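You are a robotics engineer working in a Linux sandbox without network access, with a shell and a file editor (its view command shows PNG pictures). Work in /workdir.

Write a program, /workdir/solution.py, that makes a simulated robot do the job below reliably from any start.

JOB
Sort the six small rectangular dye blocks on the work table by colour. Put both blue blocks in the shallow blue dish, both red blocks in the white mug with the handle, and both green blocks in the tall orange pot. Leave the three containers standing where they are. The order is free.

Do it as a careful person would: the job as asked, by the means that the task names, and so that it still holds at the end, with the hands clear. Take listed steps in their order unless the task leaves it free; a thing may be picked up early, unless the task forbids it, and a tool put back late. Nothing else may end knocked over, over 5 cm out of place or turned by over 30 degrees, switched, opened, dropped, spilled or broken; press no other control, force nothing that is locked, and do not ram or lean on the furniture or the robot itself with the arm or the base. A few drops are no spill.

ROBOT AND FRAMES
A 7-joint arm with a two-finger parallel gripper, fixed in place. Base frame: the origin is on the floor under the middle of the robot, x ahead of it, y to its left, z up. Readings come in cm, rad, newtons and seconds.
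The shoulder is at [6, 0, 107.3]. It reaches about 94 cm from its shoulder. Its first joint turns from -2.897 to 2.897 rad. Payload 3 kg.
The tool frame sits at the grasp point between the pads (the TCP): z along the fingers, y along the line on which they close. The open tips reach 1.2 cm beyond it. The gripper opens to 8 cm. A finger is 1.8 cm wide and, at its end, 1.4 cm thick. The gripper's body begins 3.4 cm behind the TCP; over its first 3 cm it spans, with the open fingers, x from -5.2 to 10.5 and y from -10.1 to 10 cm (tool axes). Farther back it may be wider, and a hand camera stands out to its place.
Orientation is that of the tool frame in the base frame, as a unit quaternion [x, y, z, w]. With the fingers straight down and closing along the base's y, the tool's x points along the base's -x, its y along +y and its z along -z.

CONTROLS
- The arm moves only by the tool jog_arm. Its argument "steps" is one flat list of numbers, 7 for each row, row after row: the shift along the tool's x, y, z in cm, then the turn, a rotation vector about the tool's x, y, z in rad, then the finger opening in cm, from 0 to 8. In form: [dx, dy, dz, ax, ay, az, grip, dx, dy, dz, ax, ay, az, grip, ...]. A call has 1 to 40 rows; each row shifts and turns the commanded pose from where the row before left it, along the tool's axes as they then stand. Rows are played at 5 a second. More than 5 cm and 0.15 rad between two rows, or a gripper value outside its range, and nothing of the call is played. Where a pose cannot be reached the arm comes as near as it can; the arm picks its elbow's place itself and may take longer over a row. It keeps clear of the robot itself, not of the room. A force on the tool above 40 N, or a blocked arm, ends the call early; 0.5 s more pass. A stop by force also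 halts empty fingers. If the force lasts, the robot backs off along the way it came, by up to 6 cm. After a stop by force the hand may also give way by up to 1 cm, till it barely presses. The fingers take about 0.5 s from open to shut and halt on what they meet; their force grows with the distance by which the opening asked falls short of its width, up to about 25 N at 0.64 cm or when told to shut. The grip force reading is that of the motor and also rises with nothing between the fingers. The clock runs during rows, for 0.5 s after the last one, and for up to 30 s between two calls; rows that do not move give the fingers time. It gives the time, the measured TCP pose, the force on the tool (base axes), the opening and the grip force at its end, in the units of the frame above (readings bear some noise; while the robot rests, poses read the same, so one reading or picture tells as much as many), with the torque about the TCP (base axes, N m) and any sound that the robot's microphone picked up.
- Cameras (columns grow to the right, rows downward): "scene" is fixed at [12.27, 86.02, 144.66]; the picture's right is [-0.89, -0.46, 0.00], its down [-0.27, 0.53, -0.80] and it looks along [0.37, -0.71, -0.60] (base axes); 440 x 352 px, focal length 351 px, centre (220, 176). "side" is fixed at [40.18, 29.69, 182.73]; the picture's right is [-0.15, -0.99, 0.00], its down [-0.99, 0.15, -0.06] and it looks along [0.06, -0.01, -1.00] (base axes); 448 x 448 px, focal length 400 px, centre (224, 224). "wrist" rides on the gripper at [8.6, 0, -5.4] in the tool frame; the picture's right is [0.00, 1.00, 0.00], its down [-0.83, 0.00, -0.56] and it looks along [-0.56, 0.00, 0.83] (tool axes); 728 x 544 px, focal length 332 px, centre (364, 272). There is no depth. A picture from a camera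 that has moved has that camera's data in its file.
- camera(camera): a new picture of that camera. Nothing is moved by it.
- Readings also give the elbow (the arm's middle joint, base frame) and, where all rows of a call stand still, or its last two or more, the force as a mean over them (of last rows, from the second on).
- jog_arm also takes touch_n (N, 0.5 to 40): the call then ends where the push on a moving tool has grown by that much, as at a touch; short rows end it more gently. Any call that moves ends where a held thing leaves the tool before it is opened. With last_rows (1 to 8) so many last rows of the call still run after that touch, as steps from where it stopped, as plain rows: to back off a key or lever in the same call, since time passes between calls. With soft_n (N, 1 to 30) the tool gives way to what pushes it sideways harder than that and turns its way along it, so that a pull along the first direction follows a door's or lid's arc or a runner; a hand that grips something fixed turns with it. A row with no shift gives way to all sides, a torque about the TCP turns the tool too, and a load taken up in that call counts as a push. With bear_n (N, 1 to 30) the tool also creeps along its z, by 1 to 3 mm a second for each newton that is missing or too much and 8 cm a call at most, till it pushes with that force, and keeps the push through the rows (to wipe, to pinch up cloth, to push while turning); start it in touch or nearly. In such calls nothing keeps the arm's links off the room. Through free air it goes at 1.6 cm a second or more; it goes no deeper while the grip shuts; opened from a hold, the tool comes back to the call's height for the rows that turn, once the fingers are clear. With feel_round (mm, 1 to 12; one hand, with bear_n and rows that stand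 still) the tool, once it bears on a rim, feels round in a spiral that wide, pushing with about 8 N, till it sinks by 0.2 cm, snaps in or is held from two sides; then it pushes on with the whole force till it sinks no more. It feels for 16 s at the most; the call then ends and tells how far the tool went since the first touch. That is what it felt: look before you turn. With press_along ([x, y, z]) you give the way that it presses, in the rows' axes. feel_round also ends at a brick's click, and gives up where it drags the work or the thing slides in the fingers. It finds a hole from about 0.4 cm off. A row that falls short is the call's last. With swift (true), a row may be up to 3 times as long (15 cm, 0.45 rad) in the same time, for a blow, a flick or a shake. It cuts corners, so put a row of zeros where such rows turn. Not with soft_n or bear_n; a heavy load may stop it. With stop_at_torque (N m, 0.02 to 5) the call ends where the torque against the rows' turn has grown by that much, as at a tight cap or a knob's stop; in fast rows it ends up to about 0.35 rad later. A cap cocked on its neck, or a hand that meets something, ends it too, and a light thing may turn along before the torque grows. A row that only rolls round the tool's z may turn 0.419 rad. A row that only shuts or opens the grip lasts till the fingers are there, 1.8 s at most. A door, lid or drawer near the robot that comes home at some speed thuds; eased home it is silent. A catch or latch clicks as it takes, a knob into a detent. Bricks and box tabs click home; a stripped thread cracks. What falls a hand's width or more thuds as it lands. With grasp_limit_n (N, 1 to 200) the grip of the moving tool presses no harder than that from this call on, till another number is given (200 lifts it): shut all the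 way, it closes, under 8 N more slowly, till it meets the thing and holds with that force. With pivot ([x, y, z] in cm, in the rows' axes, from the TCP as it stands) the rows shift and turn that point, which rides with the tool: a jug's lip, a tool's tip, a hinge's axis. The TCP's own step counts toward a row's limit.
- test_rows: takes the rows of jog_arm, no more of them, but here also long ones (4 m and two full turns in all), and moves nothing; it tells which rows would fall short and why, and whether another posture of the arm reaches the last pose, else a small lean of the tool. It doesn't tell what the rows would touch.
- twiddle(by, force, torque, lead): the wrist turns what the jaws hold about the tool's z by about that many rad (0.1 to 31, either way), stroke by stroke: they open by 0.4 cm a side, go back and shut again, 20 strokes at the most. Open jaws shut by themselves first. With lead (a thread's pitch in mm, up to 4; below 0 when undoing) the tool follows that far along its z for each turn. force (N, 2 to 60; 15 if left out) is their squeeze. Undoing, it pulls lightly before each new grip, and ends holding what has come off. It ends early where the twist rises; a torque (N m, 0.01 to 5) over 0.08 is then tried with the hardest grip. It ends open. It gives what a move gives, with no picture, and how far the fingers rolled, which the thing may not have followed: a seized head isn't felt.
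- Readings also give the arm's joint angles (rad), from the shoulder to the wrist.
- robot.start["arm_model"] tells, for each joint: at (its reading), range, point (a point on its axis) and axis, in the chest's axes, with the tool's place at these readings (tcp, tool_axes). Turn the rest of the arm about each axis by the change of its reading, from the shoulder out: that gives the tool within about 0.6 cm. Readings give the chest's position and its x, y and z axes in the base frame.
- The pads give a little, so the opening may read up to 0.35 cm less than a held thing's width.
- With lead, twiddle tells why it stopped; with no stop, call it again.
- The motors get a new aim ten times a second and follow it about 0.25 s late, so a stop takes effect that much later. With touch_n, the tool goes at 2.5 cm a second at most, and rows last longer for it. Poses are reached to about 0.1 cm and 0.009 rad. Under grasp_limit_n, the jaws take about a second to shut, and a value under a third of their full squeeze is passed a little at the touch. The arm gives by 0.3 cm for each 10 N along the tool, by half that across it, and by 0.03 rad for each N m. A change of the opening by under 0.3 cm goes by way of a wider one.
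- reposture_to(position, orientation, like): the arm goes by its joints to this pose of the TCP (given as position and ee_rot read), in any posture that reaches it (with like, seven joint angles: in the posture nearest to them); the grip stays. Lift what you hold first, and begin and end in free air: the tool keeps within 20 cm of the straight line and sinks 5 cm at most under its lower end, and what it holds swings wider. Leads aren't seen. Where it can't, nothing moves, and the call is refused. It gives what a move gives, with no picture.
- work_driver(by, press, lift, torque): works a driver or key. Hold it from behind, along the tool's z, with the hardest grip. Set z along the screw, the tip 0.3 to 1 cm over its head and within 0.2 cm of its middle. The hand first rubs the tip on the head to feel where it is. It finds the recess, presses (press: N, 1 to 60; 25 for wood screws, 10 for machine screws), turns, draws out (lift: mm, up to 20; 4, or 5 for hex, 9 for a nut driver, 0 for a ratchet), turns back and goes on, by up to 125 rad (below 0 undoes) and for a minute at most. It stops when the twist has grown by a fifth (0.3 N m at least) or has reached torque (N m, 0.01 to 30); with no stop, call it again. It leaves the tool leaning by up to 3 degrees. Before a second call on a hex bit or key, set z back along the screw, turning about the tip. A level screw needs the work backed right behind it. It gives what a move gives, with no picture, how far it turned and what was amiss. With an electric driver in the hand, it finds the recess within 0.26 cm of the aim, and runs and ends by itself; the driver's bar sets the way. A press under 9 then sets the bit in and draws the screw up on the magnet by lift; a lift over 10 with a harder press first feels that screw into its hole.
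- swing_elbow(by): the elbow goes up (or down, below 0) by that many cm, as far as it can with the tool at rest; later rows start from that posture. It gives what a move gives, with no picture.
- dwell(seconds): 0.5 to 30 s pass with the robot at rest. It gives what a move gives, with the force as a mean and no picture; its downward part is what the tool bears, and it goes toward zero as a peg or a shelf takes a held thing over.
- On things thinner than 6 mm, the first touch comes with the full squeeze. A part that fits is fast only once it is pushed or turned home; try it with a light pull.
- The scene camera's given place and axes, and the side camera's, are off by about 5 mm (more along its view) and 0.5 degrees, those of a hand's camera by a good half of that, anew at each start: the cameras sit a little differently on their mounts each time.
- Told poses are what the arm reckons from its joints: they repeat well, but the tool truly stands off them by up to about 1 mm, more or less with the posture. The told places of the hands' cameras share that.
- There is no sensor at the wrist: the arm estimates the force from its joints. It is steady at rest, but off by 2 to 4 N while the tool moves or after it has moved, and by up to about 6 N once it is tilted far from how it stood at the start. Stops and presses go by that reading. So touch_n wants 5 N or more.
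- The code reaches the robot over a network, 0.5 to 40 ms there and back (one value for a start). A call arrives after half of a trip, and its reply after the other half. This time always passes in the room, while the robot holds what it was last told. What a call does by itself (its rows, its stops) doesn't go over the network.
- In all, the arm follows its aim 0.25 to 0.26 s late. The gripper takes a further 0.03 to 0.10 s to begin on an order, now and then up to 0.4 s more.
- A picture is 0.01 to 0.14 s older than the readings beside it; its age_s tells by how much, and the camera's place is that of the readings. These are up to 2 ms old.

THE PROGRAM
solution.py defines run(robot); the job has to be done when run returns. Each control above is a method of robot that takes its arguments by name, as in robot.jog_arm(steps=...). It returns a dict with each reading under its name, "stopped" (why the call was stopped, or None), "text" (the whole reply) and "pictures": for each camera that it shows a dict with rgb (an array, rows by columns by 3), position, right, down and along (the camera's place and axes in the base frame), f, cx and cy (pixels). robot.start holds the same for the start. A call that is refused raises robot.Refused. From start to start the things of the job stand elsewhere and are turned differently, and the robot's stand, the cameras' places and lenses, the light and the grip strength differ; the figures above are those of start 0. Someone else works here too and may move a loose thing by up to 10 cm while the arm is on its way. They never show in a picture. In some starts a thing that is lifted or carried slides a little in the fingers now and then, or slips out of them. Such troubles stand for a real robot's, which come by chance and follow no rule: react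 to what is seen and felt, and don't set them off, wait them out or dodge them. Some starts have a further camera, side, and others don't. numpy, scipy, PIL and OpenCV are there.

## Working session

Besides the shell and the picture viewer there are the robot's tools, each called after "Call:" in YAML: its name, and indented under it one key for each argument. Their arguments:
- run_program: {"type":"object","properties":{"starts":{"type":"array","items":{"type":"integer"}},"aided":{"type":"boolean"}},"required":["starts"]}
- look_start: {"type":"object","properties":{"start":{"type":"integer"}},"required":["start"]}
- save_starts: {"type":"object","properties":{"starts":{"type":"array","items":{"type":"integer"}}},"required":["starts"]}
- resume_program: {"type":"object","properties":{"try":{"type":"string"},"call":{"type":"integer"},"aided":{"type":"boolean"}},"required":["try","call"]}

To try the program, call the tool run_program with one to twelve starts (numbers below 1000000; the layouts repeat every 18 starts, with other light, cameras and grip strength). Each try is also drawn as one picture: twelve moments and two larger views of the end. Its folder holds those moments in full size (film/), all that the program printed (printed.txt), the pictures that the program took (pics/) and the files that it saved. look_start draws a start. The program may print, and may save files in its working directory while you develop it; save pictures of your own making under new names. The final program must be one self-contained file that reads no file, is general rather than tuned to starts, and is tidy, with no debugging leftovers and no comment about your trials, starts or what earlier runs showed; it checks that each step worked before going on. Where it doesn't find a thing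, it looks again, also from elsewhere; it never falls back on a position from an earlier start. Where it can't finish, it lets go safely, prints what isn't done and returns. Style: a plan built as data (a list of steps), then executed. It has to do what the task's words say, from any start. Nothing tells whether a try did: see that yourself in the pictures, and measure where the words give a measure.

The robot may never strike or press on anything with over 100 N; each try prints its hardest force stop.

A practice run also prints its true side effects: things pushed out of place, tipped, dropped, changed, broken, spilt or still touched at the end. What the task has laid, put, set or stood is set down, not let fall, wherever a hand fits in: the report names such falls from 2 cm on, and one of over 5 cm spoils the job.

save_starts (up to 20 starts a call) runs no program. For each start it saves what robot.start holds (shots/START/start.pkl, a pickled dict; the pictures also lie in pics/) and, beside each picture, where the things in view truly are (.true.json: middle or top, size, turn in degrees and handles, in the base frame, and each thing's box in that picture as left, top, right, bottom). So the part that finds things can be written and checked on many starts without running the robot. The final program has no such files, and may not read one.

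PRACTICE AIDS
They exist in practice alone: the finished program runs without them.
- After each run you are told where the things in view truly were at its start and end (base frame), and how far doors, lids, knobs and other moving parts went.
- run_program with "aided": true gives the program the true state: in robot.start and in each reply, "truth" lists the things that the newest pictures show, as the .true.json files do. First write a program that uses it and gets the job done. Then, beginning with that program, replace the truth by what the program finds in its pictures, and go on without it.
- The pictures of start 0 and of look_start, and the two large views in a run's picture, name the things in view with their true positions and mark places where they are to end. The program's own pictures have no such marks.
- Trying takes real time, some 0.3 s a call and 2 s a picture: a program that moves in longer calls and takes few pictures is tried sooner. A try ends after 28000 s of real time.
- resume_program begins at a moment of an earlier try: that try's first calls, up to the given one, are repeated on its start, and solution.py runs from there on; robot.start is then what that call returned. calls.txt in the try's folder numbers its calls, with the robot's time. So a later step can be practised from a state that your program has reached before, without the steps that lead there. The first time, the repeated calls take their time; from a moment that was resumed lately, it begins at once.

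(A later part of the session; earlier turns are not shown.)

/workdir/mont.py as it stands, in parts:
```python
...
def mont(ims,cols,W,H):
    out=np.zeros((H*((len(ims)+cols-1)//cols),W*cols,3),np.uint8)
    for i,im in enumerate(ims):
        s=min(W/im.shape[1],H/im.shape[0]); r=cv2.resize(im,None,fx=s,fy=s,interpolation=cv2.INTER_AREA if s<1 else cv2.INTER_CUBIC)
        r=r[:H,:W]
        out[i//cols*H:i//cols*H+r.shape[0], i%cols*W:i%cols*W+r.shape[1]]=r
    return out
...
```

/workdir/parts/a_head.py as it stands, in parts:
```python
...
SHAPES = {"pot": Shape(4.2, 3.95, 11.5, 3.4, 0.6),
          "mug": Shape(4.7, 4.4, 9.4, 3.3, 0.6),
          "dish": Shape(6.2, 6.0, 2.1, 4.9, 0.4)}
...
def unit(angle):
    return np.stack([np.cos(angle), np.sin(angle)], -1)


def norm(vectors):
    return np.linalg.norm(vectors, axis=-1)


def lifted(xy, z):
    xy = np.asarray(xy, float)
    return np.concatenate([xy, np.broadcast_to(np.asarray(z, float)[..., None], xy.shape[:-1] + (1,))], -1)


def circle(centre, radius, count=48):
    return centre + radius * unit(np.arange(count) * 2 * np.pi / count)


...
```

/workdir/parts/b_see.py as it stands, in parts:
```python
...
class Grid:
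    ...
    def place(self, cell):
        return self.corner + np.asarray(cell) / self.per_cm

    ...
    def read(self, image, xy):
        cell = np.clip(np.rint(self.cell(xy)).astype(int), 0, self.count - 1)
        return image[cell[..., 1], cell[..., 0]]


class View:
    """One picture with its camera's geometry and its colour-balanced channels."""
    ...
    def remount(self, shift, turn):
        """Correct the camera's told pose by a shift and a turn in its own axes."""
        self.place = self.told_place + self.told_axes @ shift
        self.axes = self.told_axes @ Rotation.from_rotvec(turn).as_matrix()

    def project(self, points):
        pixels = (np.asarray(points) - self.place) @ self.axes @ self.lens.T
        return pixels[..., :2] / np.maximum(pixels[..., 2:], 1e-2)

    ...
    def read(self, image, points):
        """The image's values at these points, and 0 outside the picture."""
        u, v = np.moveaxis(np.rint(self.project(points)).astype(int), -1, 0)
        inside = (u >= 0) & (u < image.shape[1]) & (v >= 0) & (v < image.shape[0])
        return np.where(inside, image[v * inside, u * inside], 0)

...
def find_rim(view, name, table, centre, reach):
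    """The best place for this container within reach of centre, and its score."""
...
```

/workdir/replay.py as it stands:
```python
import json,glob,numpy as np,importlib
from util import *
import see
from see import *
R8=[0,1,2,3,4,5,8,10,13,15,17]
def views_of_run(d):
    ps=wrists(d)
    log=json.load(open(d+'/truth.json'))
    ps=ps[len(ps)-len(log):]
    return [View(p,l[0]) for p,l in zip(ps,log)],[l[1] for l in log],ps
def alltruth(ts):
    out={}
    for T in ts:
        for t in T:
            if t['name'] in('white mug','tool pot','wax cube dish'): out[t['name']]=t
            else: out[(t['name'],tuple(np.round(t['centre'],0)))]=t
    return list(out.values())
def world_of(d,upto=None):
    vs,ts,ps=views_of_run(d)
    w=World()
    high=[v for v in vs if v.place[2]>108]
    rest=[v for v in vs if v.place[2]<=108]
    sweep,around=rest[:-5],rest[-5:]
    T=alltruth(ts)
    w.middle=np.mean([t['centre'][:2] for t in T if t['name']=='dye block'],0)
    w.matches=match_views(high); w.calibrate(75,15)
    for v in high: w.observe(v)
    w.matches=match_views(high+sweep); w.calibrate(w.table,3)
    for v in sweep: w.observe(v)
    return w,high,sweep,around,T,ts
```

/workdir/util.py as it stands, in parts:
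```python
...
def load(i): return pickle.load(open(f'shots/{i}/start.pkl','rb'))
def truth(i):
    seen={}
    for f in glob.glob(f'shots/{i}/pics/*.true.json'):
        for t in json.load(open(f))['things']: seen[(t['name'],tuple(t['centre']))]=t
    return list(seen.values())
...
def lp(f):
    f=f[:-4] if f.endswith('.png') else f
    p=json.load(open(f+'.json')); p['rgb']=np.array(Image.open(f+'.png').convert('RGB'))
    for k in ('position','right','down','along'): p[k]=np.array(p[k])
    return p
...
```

Call:
run_program:
  starts: [3,4,5,8,13,15]
  aided: true

```text
start 3: the program ran to its end; ended at 413 s after 255 calls; force stops 0; side effects: none; picture: runs/010_start3/film.png
truly, at the start (base frame, cm): dye block middle [39.1, 49.6, 76.6], turned 175.0 degrees; white mug middle [53.8, 50.8, 80.7], turned -45.0 degrees; dye block middle [69.1, 25.0, 76.6], turned -98.0 degrees; dye block middle [45.4, 44.5, 76.6], turned -166.0 degrees; wax cube dish middle [66.5, 38.2, 77.1], turned -45.0 degrees; dye block middle [74.0, 14.6, 76.6], turned -138.0 degrees; dye block middle [51.5, 31.3, 76.6], turned 121.0 degrees; tool pot middle [81.9, 20.9, 81.8], turned 8.0 degrees; dye block middle [47.2, 64.8, 76.6], turned -28.0 degrees
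truly, at the end (base frame, cm): dye block middle [53.1, 51.7, 78.4], turned -168.0 degrees; white mug middle [53.8, 50.8, 80.7], turned -45.0 degrees; dye block middle [53.2, 51.6, 77.2], turned -109.0 degrees; dye block middle [68.9, 38.2, 77.0], turned -174.0 degrees; wax cube dish middle [66.5, 38.2, 77.1], turned -45.0 degrees; dye block middle [64.2, 38.2, 77.0], turned 166.0 degrees; dye block middle [81.9, 20.9, 77.2], turned 109.0 degrees; tool pot middle [81.9, 20.9, 81.8], turned 8.0 degrees; dye block middle [82.0, 20.9, 78.4], turned -17.0 degrees; stain remover spray trigger middle [115.1, 4.2, 94.0], turned to -0.0 degrees (shut 0.0, open 20.0); scouring sponge middle [108.2, 13.4, 77.6]; paper towel middle [87.2, 45.7, 76.0], its own corners [[72.5, 47.3, 76.0], [85.6, 30.9, 76.0], [102.0, 44.1, 76.0], [88.8, 60.5, 76.0]], 100% lying open; stain remover spray middle [118.1, 4.9, 87.2], turned 15.0 degrees
truly, parts that move: stain remover spray trigger turns from 0 (shut) to 20 (open) degrees: -0 at the start, -0 to -0 on the way, -0 at the end
All six blocks are sorted

start 4: the program ran to its end; ended at 407 s after 257 calls; force stops 0; side effects: none; picture: runs/010_start4/film.png
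truly, at the start (base frame, cm): dye block middle [39.7, 42.6, 76.6], turned -41.0 degrees; white mug middle [47.8, 46.1, 80.7], turned -39.0 degrees; dye block middle [55.9, 16.6, 76.6], turned -58.0 degrees; dye block middle [44.1, 31.3, 76.6], turned -63.0 degrees; wax cube dish middle [66.5, 30.4, 77.1], turned -35.0 degrees; dye block middle [68.7, 5.5, 76.6], turned 97.0 degrees; dye block middle [51.8, 30.5, 76.6], turned 18.0 degrees; tool pot middle [79.8, 15.8, 81.8], turned -39.0 degrees; dye block middle [38.4, 55.4, 76.6], turned -83.0 degrees
truly, at the end (base frame, cm): dye block middle [46.2, 45.9, 78.4], turned -36.0 degrees; white mug middle [47.8, 46.1, 80.7], turned -39.0 degrees; dye block middle [47.0, 46.9, 77.2], turned -76.0 degrees; dye block middle [65.2, 32.5, 77.0], turned -70.0 degrees; wax cube dish middle [66.4, 30.4, 77.1], turned -35.0 degrees; dye block middle [66.4, 28.1, 77.0], turned 100.0 degrees; dye block middle [79.8, 15.9, 77.2], turned 6.0 degrees; tool pot middle [79.8, 15.8, 81.8], turned -39.0 degrees; dye block middle [79.8, 15.9, 78.4], turned -84.0 degrees; stain remover spray trigger middle [111.6, 0.7, 94.0], turned to -0.0 degrees (shut 0.0, open 20.0); scouring sponge middle [104.6, 9.9, 77.6]; stain remover spray middle [114.6, 1.5, 87.2], turned 15.0 degrees; paper towel middle [83.7, 42.2, 76.0], its own corners [[68.9, 43.8, 76.0], [82.1, 27.4, 76.0], [98.4, 40.6, 76.0], [85.3, 57.0, 76.0]], 100% lying open; small dosing cup middle [110.9, 31.7, 78.2], turned -105.0 degrees
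truly, parts that move: stain remover spray trigger turns from 0 (shut) to 20 (open) degrees: -0 at the start, -0 to -0 on the way, -0 at the end
All six blocks are sorted

start 5: the program ran to its end; ended at 431 s after 272 calls; force stops 1, the hardest at 40 N; side effects: none; picture: runs/010_start5/film.png
truly, at the start (base frame, cm): dye block middle [34.3, 39.9, 76.6], turned -31.0 degrees; white mug middle [42.2, 47.7, 80.7], turned -134.0 degrees; dye block middle [63.1, 19.9, 76.6], turned 74.0 degrees; dye block middle [51.4, 40.0, 76.6], turned 151.0 degrees; wax cube dish middle [59.1, 32.4, 77.1], turned 149.0 degrees; dye block middle [69.6, 4.9, 76.6], turned -101.0 degrees; dye block middle [54.0, 20.1, 76.6], turned -124.0 degrees; tool pot middle [72.1, 23.8, 81.8], turned -50.0 degrees; dye block middle [23.8, 42.4, 76.6], turned -90.0 degrees; tabbed wick middle [52.3, 51.8, 79.0], turned -45.0 degrees; tabbed wick middle [48.3, 57.1, 79.0], turned -45.0 degrees; tabbed wick middle [53.1, 56.1, 79.0], turned -45.0 degrees
truly, at the end (base frame, cm): dye block middle [42.6, 47.5, 78.4], turned -25.0 degrees; white mug middle [42.2, 47.7, 80.7], turned -134.0 degrees; dye block middle [42.6, 48.0, 77.2], turned 56.0 degrees; dye block middle [57.3, 33.5, 77.0], turned 156.0 degrees; wax cube dish middle [59.1, 32.4, 77.1], turned 149.0 degrees; dye block middle [61.1, 31.3, 77.0], turned 155.0 degrees; dye block middle [72.1, 24.0, 77.2], turned -136.0 degrees; tool pot middle [72.1, 23.8, 81.8], turned -50.0 degrees; dye block middle [72.1, 23.9, 78.4], turned -72.0 degrees; stain remover spray trigger middle [108.1, -2.9, 94.0], turned to -0.0 degrees (shut 0.0, open 20.0); scouring sponge middle [101.1, 6.4, 77.6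]; stain remover spray middle [111.0, -2.1, 87.2], turned 15.0 degrees; small dosing cup middle [107.4, 28.1, 78.2], turned -105.0 degrees; paper towel middle [80.1, 38.7, 76.0], its own corners [[65.4, 40.2, 76.0], [78.6, 23.9, 76.0], [94.9, 37.1, 76.0], [81.7, 53.4, 76.0]], 100% lying open; round cork trivet middle [112.6, 20.2, 76.5], turned -105.0 degrees; silicone mat middle [104.3, 33.4, 76.1], turned -105.0 degrees
truly, parts that move: stain remover spray trigger turns from 0 (shut) to 20 (open) degrees: -0 at the start, -0 to -0 on the way, -0 at the end
Setback in deliver: the green block slipped out of the fingers
All six blocks are sorted

start 8: the program did not end by itself; ended at 335 s after 210 calls; force stops 1, the hardest at 40 N; side effects: none; picture: runs/010_start8/film.png
truly, at the start (base frame, cm): dye block middle [40.5, 44.9, 76.6], turned 13.0 degrees; white mug middle [50.3, 47.3, 80.7], turned -45.0 degrees; dye block middle [53.9, 23.1, 76.6], turned -17.0 degrees; dye block middle [39.7, 38.2, 76.6], turned 121.0 degrees; wax cube dish middle [60.7, 33.9, 77.1], turned 47.0 degrees; dye block middle [59.7, 16.0, 76.6], turned 16.0 degrees; dye block middle [42.1, 30.1, 76.6], turned 36.0 degrees; tool pot middle [76.1, 21.3, 81.8], turned -91.0 degrees; dye block middle [43.6, 53.8, 76.6], turned -24.0 degrees
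truly, at the end (base frame, cm): dye block middle [58.0, 48.0, 78.4], turned -14.0 degrees; white mug middle [58.8, 47.0, 80.7], turned -43.0 degrees; dye block middle [57.9, 47.9, 77.2], turned -13.0 degrees; dye block middle [39.7, 38.2, 76.6], turned 121.0 degrees; wax cube dish middle [60.7, 33.9, 77.1], turned 47.0 degrees; dye block middle [59.7, 32.0, 77.0], turned 56.0 degrees; dye block middle [76.3, 21.3, 77.2], turned 22.0 degrees; tool pot middle [76.1, 21.4, 81.8], turned -91.0 degrees; dye block middle [75.1, 21.9, 78.4], turned -8.0 degrees; tabbed wick middle [55.8, 55.3, 79.0], turned -45.0 degrees; tabbed wick middle [51.8, 60.6, 79.0], turned -45.0 degrees; tabbed wick middle [56.6, 59.6, 79.0], turned -45.0 degrees; fluted tart mould middle [49.1, 66.1, 77.0], turned -45.0 degrees; tabbed wick middle [55.8, 61.9, 79.0], turned -45.0 degrees; fluted tart mould middle [43.5, 71.8, 77.0], turned -45.0 degrees; wick centring bar middle [62.6, 61.2, 76.1], turned -40.0 degrees

start 13: the program ran to its end; ended at 416 s after 262 calls; force stops 0; side effects: none; picture: runs/010_start13/film.png
truly, at the start (base frame, cm): dye block middle [46.1, 57.6, 76.6], turned -142.0 degrees; white mug middle [42.8, 45.8, 80.7], turned 148.0 degrees; dye block middle [55.0, 23.9, 76.6], turned 157.0 degrees; dye block middle [37.7, 37.6, 76.6], turned -23.0 degrees; wax cube dish middle [59.7, 34.3, 77.1], turned -133.0 degrees; dye block middle [60.9, 15.7, 76.6], turned 83.0 degrees; dye block middle [46.5, 29.6, 76.6], turned 88.0 degrees; tool pot middle [78.7, 15.7, 81.8], turned 52.0 degrees; dye block middle [28.6, 50.4, 76.6], turned -135.0 degrees
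truly, at the end (base frame, cm): dye block middle [43.7, 45.2, 78.4], turned -136.0 degrees; white mug middle [42.8, 45.8, 80.7], turned 148.0 degrees; dye block middle [43.8, 45.3, 77.2], turned -167.0 degrees; dye block middle [58.6, 32.3, 77.0], turned -33.0 degrees; wax cube dish middle [59.7, 34.3, 77.1], turned -133.0 degrees; dye block middle [59.8, 36.6, 77.0], turned 86.0 degrees; dye block middle [78.7, 15.6, 77.2], turned 77.0 degrees; tool pot middle [78.7, 15.6, 81.8], turned 52.0 degrees; dye block middle [78.7, 15.6, 78.4], turned -135.0 degrees; scouring sponge middle [104.6, 9.9, 77.6]; paper towel middle [83.7, 42.2, 76.0], its own corners [[68.9, 43.8, 76.0], [82.1, 27.4, 76.0], [98.4, 40.6, 76.0], [85.3, 57.0, 76.0]], 100% lying open; stain remover spray middle [114.6, 1.5, 87.2], turned 15.0 degrees; small dosing cup middle [110.9, 31.7, 78.2], turned -105.0 degrees; silicone mat middle [107.8, 37.0, 76.1], turned -105.0 degrees
All six blocks are sorted

start 15: the program ran to its end; ended at 405 s after 254 calls; force stops 0; side effects: none; picture: runs/010_start15/film.png
truly, at the start (base frame, cm): dye block middle [72.0, 6.6, 76.6], turned 177.0 degrees; white mug middle [69.0, -2.2, 80.7], turned -90.0 degrees; dye block middle [59.4, -24.7, 76.6], turned -155.0 degrees; dye block middle [61.0, 2.7, 76.6], turned -164.0 degrees; wax cube dish middle [69.0, -20.0, 77.1], turned -90.0 degrees; dye block middle [60.8, -31.4, 76.6], turned -81.0 degrees; dye block middle [54.6, -11.3, 76.6], turned 81.0 degrees; tool pot middle [52.5, -44.7, 81.8], turned 119.0 degrees; dye block middle [62.5, 10.5, 76.6], turned -68.0 degrees
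truly, at the end (base frame, cm): dye block middle [69.4, -0.6, 78.4], turned -166.0 degrees; white mug middle [69.0, -2.2, 80.7], turned -90.0 degrees; dye block middle [69.3, -1.0, 77.2], turned -166.0 degrees; dye block middle [70.2, -17.9, 77.0], turned -114.0 degrees; wax cube dish middle [69.0, -20.0, 77.1], turned -90.0 degrees; dye block middle [69.0, -22.4, 77.0], turned -84.0 degrees; dye block middle [52.6, -44.7, 77.2], turned 90.0 degrees; tool pot middle [52.5, -44.7, 81.8], turned 119.0 degrees; dye block middle [52.6, -44.8, 78.4], turned -70.0 degrees; stain remover spray trigger middle [79.3, -78.5, 94.0], turned to -0.0 degrees (shut 0.0, open 20.0); scouring sponge middle [81.0, -67.0, 77.6]; stain remover spray middle [82.0, -80.0, 87.2], turned -30.0 degrees
truly, parts that move: stain remover spray trigger turns from 0 (shut) to 20 (open) degrees: -0 at the start, -0 to -0 on the way, -0 at the end
All six blocks are sorted
```

```bash
cd /workdir && for i in 5 8; do echo == $i; grep -v "^  released\|^confirm" runs/010_start$i/log.txt | cut -c1-330 | sed 's/dish \[.*//' ; done; ls runs/010_start8; tail -5 runs/010_start8/calls.txt | cut -c1-300; cat runs/010_start8/printed.txt
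```

```text
== 5
overview t 10.5 cpu 1.58 pics 4 pot [71.84, 23.85] mug [42.84, 48.55] 
survey t 42.3 cpu 4.39 pics 16 pot [72.19, 23.8] mug [42.99, 48.35] 
  option [53.98, 20.13, 77.27, 0.97, 0.0, 0.0] open 3.75 clear 3.61
  follow failed stopped in row 2: the force on the tool passed its limit at 40 N (the readings are from after the stop); the commanded pose is now the measured one [53.89, 20.1, 77.28, 0.96, 0.0, 0.0] goal [53.98, 20.13, 76.57, 0.97, 0.0, 0.0] w 3.78 [-1.2, -0.5, -0.3]
  grasp green [54.04, 20.01] 52.5 misfit 0.07 w 2.42 z 77.38 table 76.02
fetch green t 81.2 cpu 3.84 pics 24 pot [72.14, 23.9] mug [42.99, 48.35] 
  option [72.17, 23.92, 86.52, 0.77, 0.0, 0.0] open 2.97 clear 0.76
deliver green t 94.0 cpu 1.53 pics 26 pot [72.09, 23.9] mug [42.99, 48.35] 
  option [23.73, 42.37, 77.41, 1.52, 0.0, 0.0] open 3.75 clear 2.75
  grasp green [23.78, 42.38] 88.5 misfit 0.04 w 2.42 z 77.44 table 76.01
fetch green t 130.5 cpu 3.42 pics 35 pot [72.09, 23.8] mug [42.99, 48.35] 
  option [72.09, 23.8, 86.51, 1.46, 0.0, 0.0] open 2.97 clear 0.76
  follow failed stopped in row 8: the held thing left the tool; the commanded pose is now the measured one [34.99, 34.96, 91.03, 1.51, -0.01, 0.0] goal [72.09, 23.8, 95.51, 1.46, 0.0, 0.0] w 0.0 [0.0, -2.3, 2.2]
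SETBACK the green block slipped out of the fingers
deliver green t 134.5 cpu 1.45 pics 35 pot [72.09, 23.8] mug [42.99, 48.35] 
  option [26.78, 40.07, 77.56, 1.52, -0.17, 0.0] open 3.75 clear 1.8
  grasp green [26.82, 40.1] 87.0 misfit 0.04 w 2.4 z 77.56 table 76.01
fetch green t 153.8 cpu 1.85 pics 39 pot [72.09, 23.8] mug [42.99, 48.35] 
  option [72.08, 23.86, 86.51, 1.81, 0.0, 0.0] open 2.95 clear 0.76
deliver green t 169.4 cpu 1.81 pics 41 pot [72.14, 23.85] mug [42.99, 48.35] 
  option [63.08, 19.72, 77.69, 1.28, -0.44, 0.0] open 3.75 clear 1.74
  grasp red [63.11, 19.76] 73.5 misfit 0.04 w 2.4 z 77.66 table 76.01
fetch red t 207.0 cpu 3.83 pics 50 pot [72.24, 23.85] mug [42.59, 49.05] 
  option [42.64, 49.25, 84.16, 1.35, 0.0, 0.0] open 2.95 clear 0.81
  approach: changed set() {'mug'}
  option [43.16, 48.87, 83.66, 0.99, 0.0, 0.0] open 2.95 clear 0.7
deliver red t 224.4 cpu 1.46 pics 53 pot [72.24, 23.85] mug [43.09, 48.6] 
  option [34.24, 39.76, 77.69, 0.99, -0.44, 0.0] open 4.75 clear 1.74
  grasp red [34.33, 39.79] 148.5 misfit 0.04 w 3.41 z 77.66 table 76.01
fetch red t 260.5 cpu 3.4 pics 62 pot [72.24, 23.85] mug [43.09, 48.65] 
  option [43.16, 48.81, 84.66, 1.16, 0.0, 0.0] open 3.96 clear 0.76
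deliver red t 272.6 cpu 1.44 pics 64 pot [72.24, 23.85] mug [43.14, 48.6] 
  option [51.38, 39.99, 77.41, 2.67, 0.0, 0.0] open 3.75 clear 1.77
  grasp blue [51.39, 39.98] 151.5 misfit 0.04 w 2.4 z 77.41 table 76.01
fetch blue t 325.0 cpu 4.22 pics 78 pot [72.14, 23.85] mug [42.84, 48.6] 
  option [57.05, 33.62, 77.86, 2.71, 0.0, 0.0] open 3.2 clear 0.76
deliver blue t 339.4 cpu 2.36 pics 80 pot [72.14, 23.85] mug [42.84, 48.6] 
  option [69.64, 4.93, 77.41, 1.39, 0.0, 0.0] open 3.75 clear 7.2
  grasp blue [69.62, 4.87] 79.5 misfit 0.04 w 2.4 z 77.4 table 76.01
fetch blue t 377.6 cpu 4.37 pics 89 pot [72.14, 23.85] mug [42.84, 48.6] 
  option [61.15, 31.27, 77.85, -0.43, 0.0, -0.0] open 3.2 clear 0.76
deliver blue t 394.1 cpu 2.3 pics 91 pot [72.14, 23.85] mug [42.84, 48.6] 
inspect t 429.5 cpu 2.0 pics 104 pot [72.14, 23.8] mug [42.94, 48.35] 
== 8
overview t 10.7 cpu 1.67 pics 4 mug [49.59, 48.33] 
survey t 37.2 cpu 3.19 pics 14 mug [49.54, 47.98] 
  option [42.17, 30.12, 77.38, 0.63, 0.0, 0.0] open 3.75 clear 3.13
  follow failed stopped in row 2: the force on the tool passed its limit at 40 N (the readings are from after the stop); the commanded pose is now the measured one [42.23, 30.11, 77.25, 0.63, -0.0, 0.0] goal [42.17, 30.12, 76.68, 0.63, 0.0, 0.0] w 3.77 [1.1, 0.5, 0.4]
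  grasp green [42.17, 30.09] 36.0 misfit 0.05 w 2.41 z 77.39 table 76.0
fetch green t 74.1 cpu 3.51 pics 22 mug [49.54, 47.98] 
  option [76.21, 21.34, 86.5, 0.36, 0.0, 0.0] open 2.96 clear 0.76
deliver green t 87.7 cpu 1.2 pics 24 mug [49.54, 47.98] 
  option [43.33, 53.94, 77.7, 2.86, 0.79, 0.0] open 4.0 clear 1.18
  grasp green [43.58, 53.81] 157.5 misfit 0.04 w 2.45 z 77.69 table 76.0
fetch green t 123.2 cpu 3.6 pics 33 mug [49.54, 47.98] 
  option [76.47, 21.43, 86.5, 3.33, 0.0, 0.0] open 3.0 clear 0.76
deliver green t 138.9 cpu 1.35 pics 35 mug [49.54, 47.98] 
  option [53.9, 23.05, 77.4, 2.83, 0.0, 0.0] open 3.75 clear 2.69
  grasp red [53.88, 23.07] 162.0 misfit 0.04 w 2.41 z 77.4 table 76.0
fetch red t 178.5 cpu 3.8 pics 44 mug [49.54, 47.98] 
  option [49.55, 47.97, 83.9, 2.82, 0.0, 0.0] open 2.96 clear 0.76
  approach: changed set() {'mug'}
  option [57.9, 47.88, 83.9, 2.91, 0.0, 0.0] open 2.96 clear 0.76
deliver red t 195.2 cpu 2.39 pics 47 mug [57.99, 47.73] 
  option [40.55, 44.88, 77.4, 3.35, 0.0, 0.0] open 3.75 clear 1.47
  grasp red [40.54, 44.92] 12.0 misfit 0.05 w 2.41 z 77.39 table 76.0
fetch red t 232.7 cpu 3.28 pics 56 mug [58.09, 47.93] 
  option [58.11, 47.93, 83.9, 2.91, 0.0, 0.0] open 2.96 clear 0.76
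deliver red t 245.0 cpu 1.36 pics 58 mug [57.89, 47.78] 
  option [59.7, 15.98, 77.4, 0.29, 0.0, 0.0] open 3.75 clear 3.22
  grasp blue [59.68, 16.0] 18.0 misfit 0.04 w 2.41 z 77.38 table 76.0
fetch blue t 300.5 cpu 3.86 pics 72 mug [58.14, 47.93] 
  option [59.63, 31.88, 77.83, 0.97, 0.0, 0.0] open 3.21 clear 0.76
  follow failed stopped in row 2: the force on the tool changed by as much as was asked; the commanded pose now lies on the row's line, as far along as the tool got [59.72, 31.9, 78.29, 0.97, 0.0, -0.0] goal [59.63, 31.88, 77.83, 0.97, 0.0, 0.0] w 2.38 [-0.5, -0.9, 0.7]
deliver blue t 316.3 cpu 2.03 pics 74 mug [58.14, 47.93] 
calls.txt
film
film.png
log.txt
pics
printed.txt
solution.py
206 329.1 s camera
207 331.3 s jog_arm
208 331.3 s camera
209 335.3 s jog_arm
210 335.3 s camera
```

```bash
cd /workdir && cat > rv.py <<'EOF'
from replay import *
def run_views(d):
    m=json.load(open(d+'/meta.json')); fs=sorted(glob.glob(d+'/pics/*_wrist.png'),key=lambda f:int(f.split('/')[-1].split('_')[0]))[1:]
    assert len(fs)==len(m['pics']),(len(fs),len(m['pics']))
    return [(f,*p) for f,p in zip(fs,m['pics'])],m
def mkview(f,w,m):
    p=lp(f); v=View(p,w); v.remount(*np.array(m['mount'])); return v,p
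EOF
cat > t9.py <<'EOF'
from rv import *
ims=[]
for d in ('runs/009_start0','runs/010_start3','runs/010_start5','runs/010_start13','runs/010_start15'):
    L,m=run_views(d)
    for f,w,c,s in L:
        if s=='confirm':
            v,p=mkview(f,w,m)
            u=np.int32(v.project(lifted(v.place[:2],76)))
            ims.append(cv2.getRectSubPix(p['rgb'][...,::-1].copy(),(240,240),(float(u[0]),float(u[1]))))
L,m=run_views('runs/010_start5')
dl=[lp(f)['rgb'][...,::-1] for f,w,c,s in L if s=='deliver']
a=mont(ims,10,150,150); b=mont([dl[i] for i in (0,1,4,6,7,8,9,10,11,12)],5,300,224)
cv2.imwrite('v/c.png',np.vstack([a,b]))
EOF
python3 t9.py
```

```text
Traceback (most recent call last):
  File "/workdir/t9.py", line 12, in <module>
    a=mont(ims,10,150,150); b=mont([dl[i] for i in (0,1,4,6,7,8,9,10,11,12)],5,300,224)
                                    ~~^^^
IndexError: list index out of range
```

View /workdir/v/c.png

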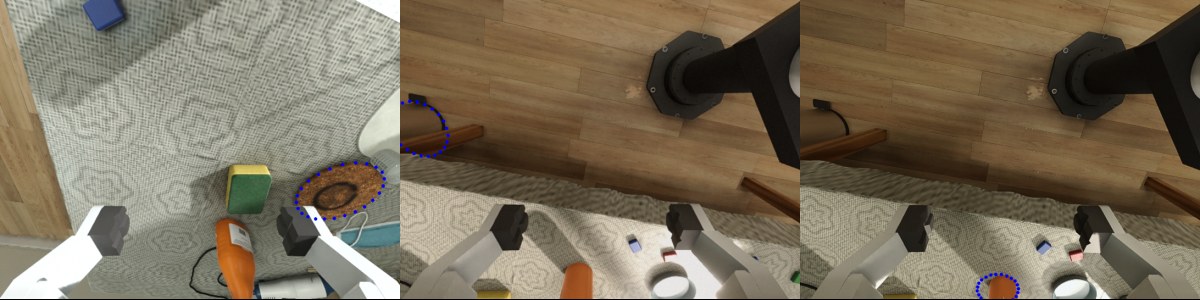

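```bash
cd /workdir && sed -i "s/if s=='deliver'\]/if c]/" t9.py && python3 t9.py && cp v/c.png v/d.png
```

```text
(no output)
```

View /workdir/v/d.png

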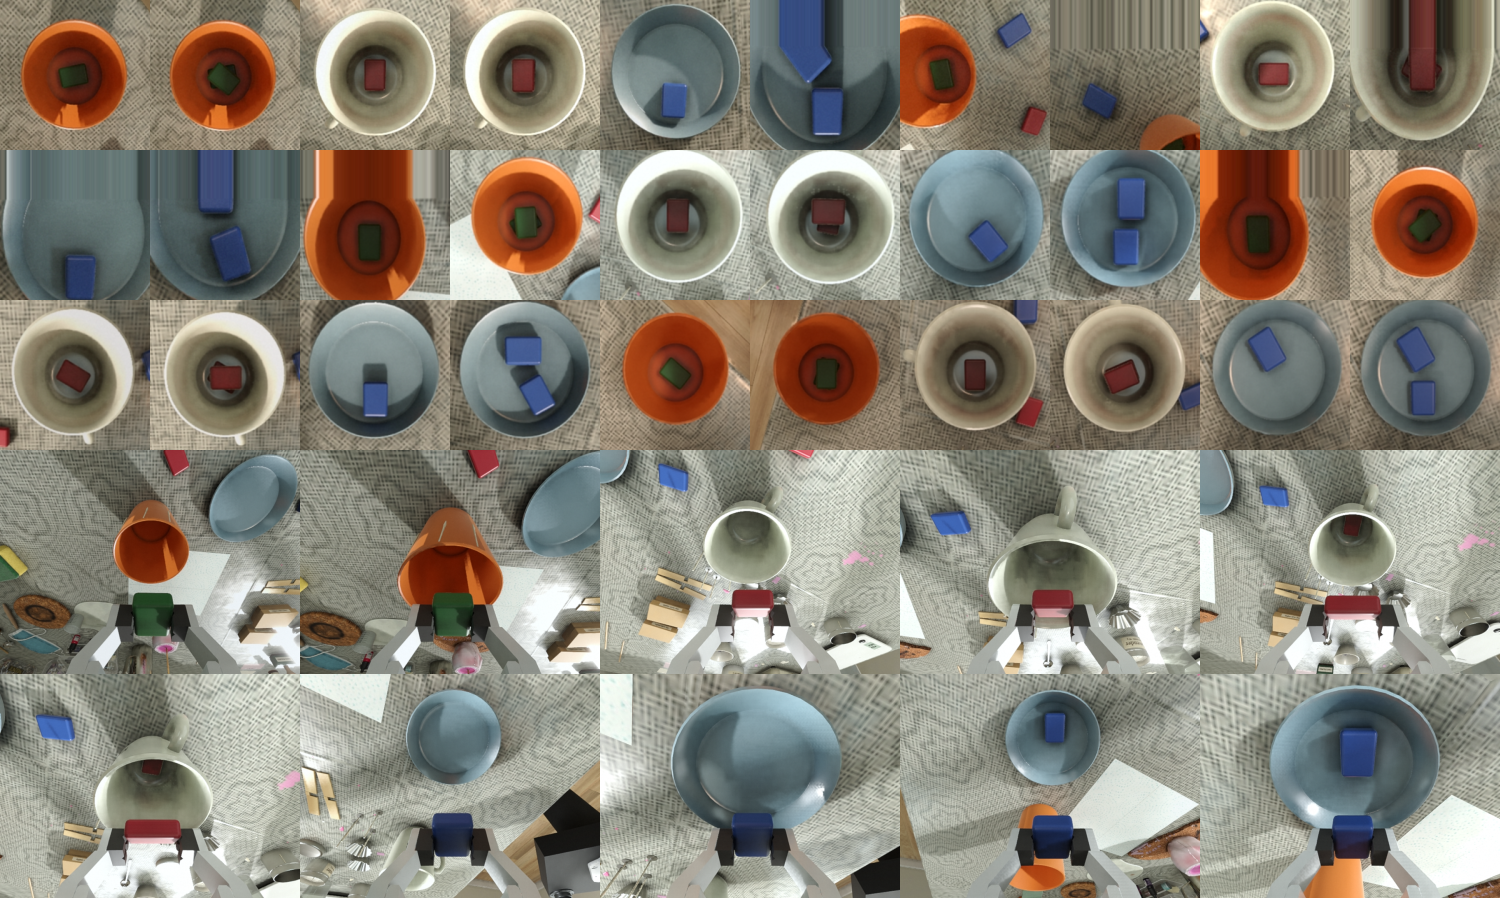

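```bash
cd /workdir && cat > t10.py <<'EOF'
from rv import *
rows={n:[] for n in SHAPES}
for d,i in (('runs/009_start0',0),('runs/010_start3',3),('runs/010_start5',5),('runs/010_start13',13),('runs/010_start15',15)):
    L,m=run_views(d)
    T={t['name']:t for t in alltruth([l[1] for l in json.load(open(f'runs/008_start{i}/truth.json'))])}
    mug=T['white mug']; c={'mug':np.array(mug['centre'][:2])-1.1*unit(np.radians(mug['yaw'])),'pot':np.array(T['tool pot']['centre'][:2]),'dish':np.array(T['wax cube dish']['centre'][:2])}
    for f,w,cg,s in L:
        v,p=mkview(f,w,m)
        for n,sh in SHAPES.items():
            seen=v.read(v.open,lifted(circle(c[n],sh.radius),76+sh.height)).mean()
            if seen<0.35: continue
            xy,sc=find_rim(v,n,m['table'],c[n],14)
            o=c[n]-v.place[:2]; h=v.place[2]-76-sh.height; u=o/norm(o)
            rows[n].append((norm(o)/h,(xy-c[n])@u,(xy-c[n])@[-u[1],u[0]],sc,seen,h))
np.set_printoptions(precision=2,suppress=True,linewidth=150)
for n,r in rows.items():
    r=np.array(r); ok=np.hypot(r[:,1],r[:,2])<1.3
    print(n,len(r),'wrong',(~ok).sum(),'max wrong score',r[~ok,3].max(initial=0),'min score seen>.85',r[r[:,4]>.85,3].min(), 'wrong at seen>.85',(~ok&(r[:,4]>.85)).sum())
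    for lo,hi in ((0,.3),(.3,.6),(.6,.9),(.9,1.3),(1.3,2),(2,9)):
        q=r[ok&(r[:,0]>=lo)&(r[:,0]<hi)&(r[:,3]>.76)]
        if len(q): print('  ',lo,len(q),'radial',q[:,1].mean().round(2),q[:,1].std().round(2),'lat',q[:,2].mean().round(2),q[:,2].std().round(2),'max',np.hypot(q[:,1],q[:,2]).max().round(2))
EOF
python3 t10.py
```

```text
pot 117 wrong 3 max wrong score 0.3806727435959288 min score seen>.85 0.9475245588916843 wrong at seen>.85 0
   0 11 radial -0.01 0.06 lat -0.02 0.06 max 0.15
   0.3 18 radial 0.07 0.07 lat 0.01 0.09 max 0.2
   0.6 23 radial 0.07 0.07 lat 0.02 0.07 max 0.27
   0.9 18 radial 0.09 0.1 lat -0.01 0.07 max 0.22
   1.3 5 radial 0.21 0.07 lat 0.03 0.09 max 0.35
   2 5 radial 0.32 0.18 lat -0.02 0.07 max 0.64
mug 206 wrong 12 max wrong score 0.47349700343106443 min score seen>.85 0.7600426567925347 wrong at seen>.85 0
   0 19 radial 0.04 0.15 lat 0.01 0.13 max 0.32
   0.3 23 radial 0.14 0.11 lat 0.02 0.09 max 0.3
   0.6 43 radial 0.16 0.07 lat -0.0 0.11 max 0.32
   0.9 20 radial 0.14 0.13 lat 0.05 0.11 max 0.32
   1.3 8 radial 0.26 0.11 lat -0.04 0.1 max 0.45
   2 5 radial 0.38 0.23 lat -0.05 0.09 max 0.72
dish 329 wrong 4 max wrong score 0.40550923347473145 min score seen>.85 0.5318672128971791 wrong at seen>.85 0
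   0 26 radial -0.01 0.04 lat -0.02 0.07 max 0.16
   0.3 77 radial 0.02 0.06 lat -0.02 0.05 max 0.16
   0.6 59 radial -0.02 0.07 lat -0.02 0.06 max 0.18
   0.9 45 radial -0.02 0.09 lat -0.02 0.05 max 0.21
   1.3 15 radial -0.06 0.1 lat 0.01 0.05 max 0.25
   2 3 radial 0.17 0.06 lat -0.03 0.07 max 0.22
```

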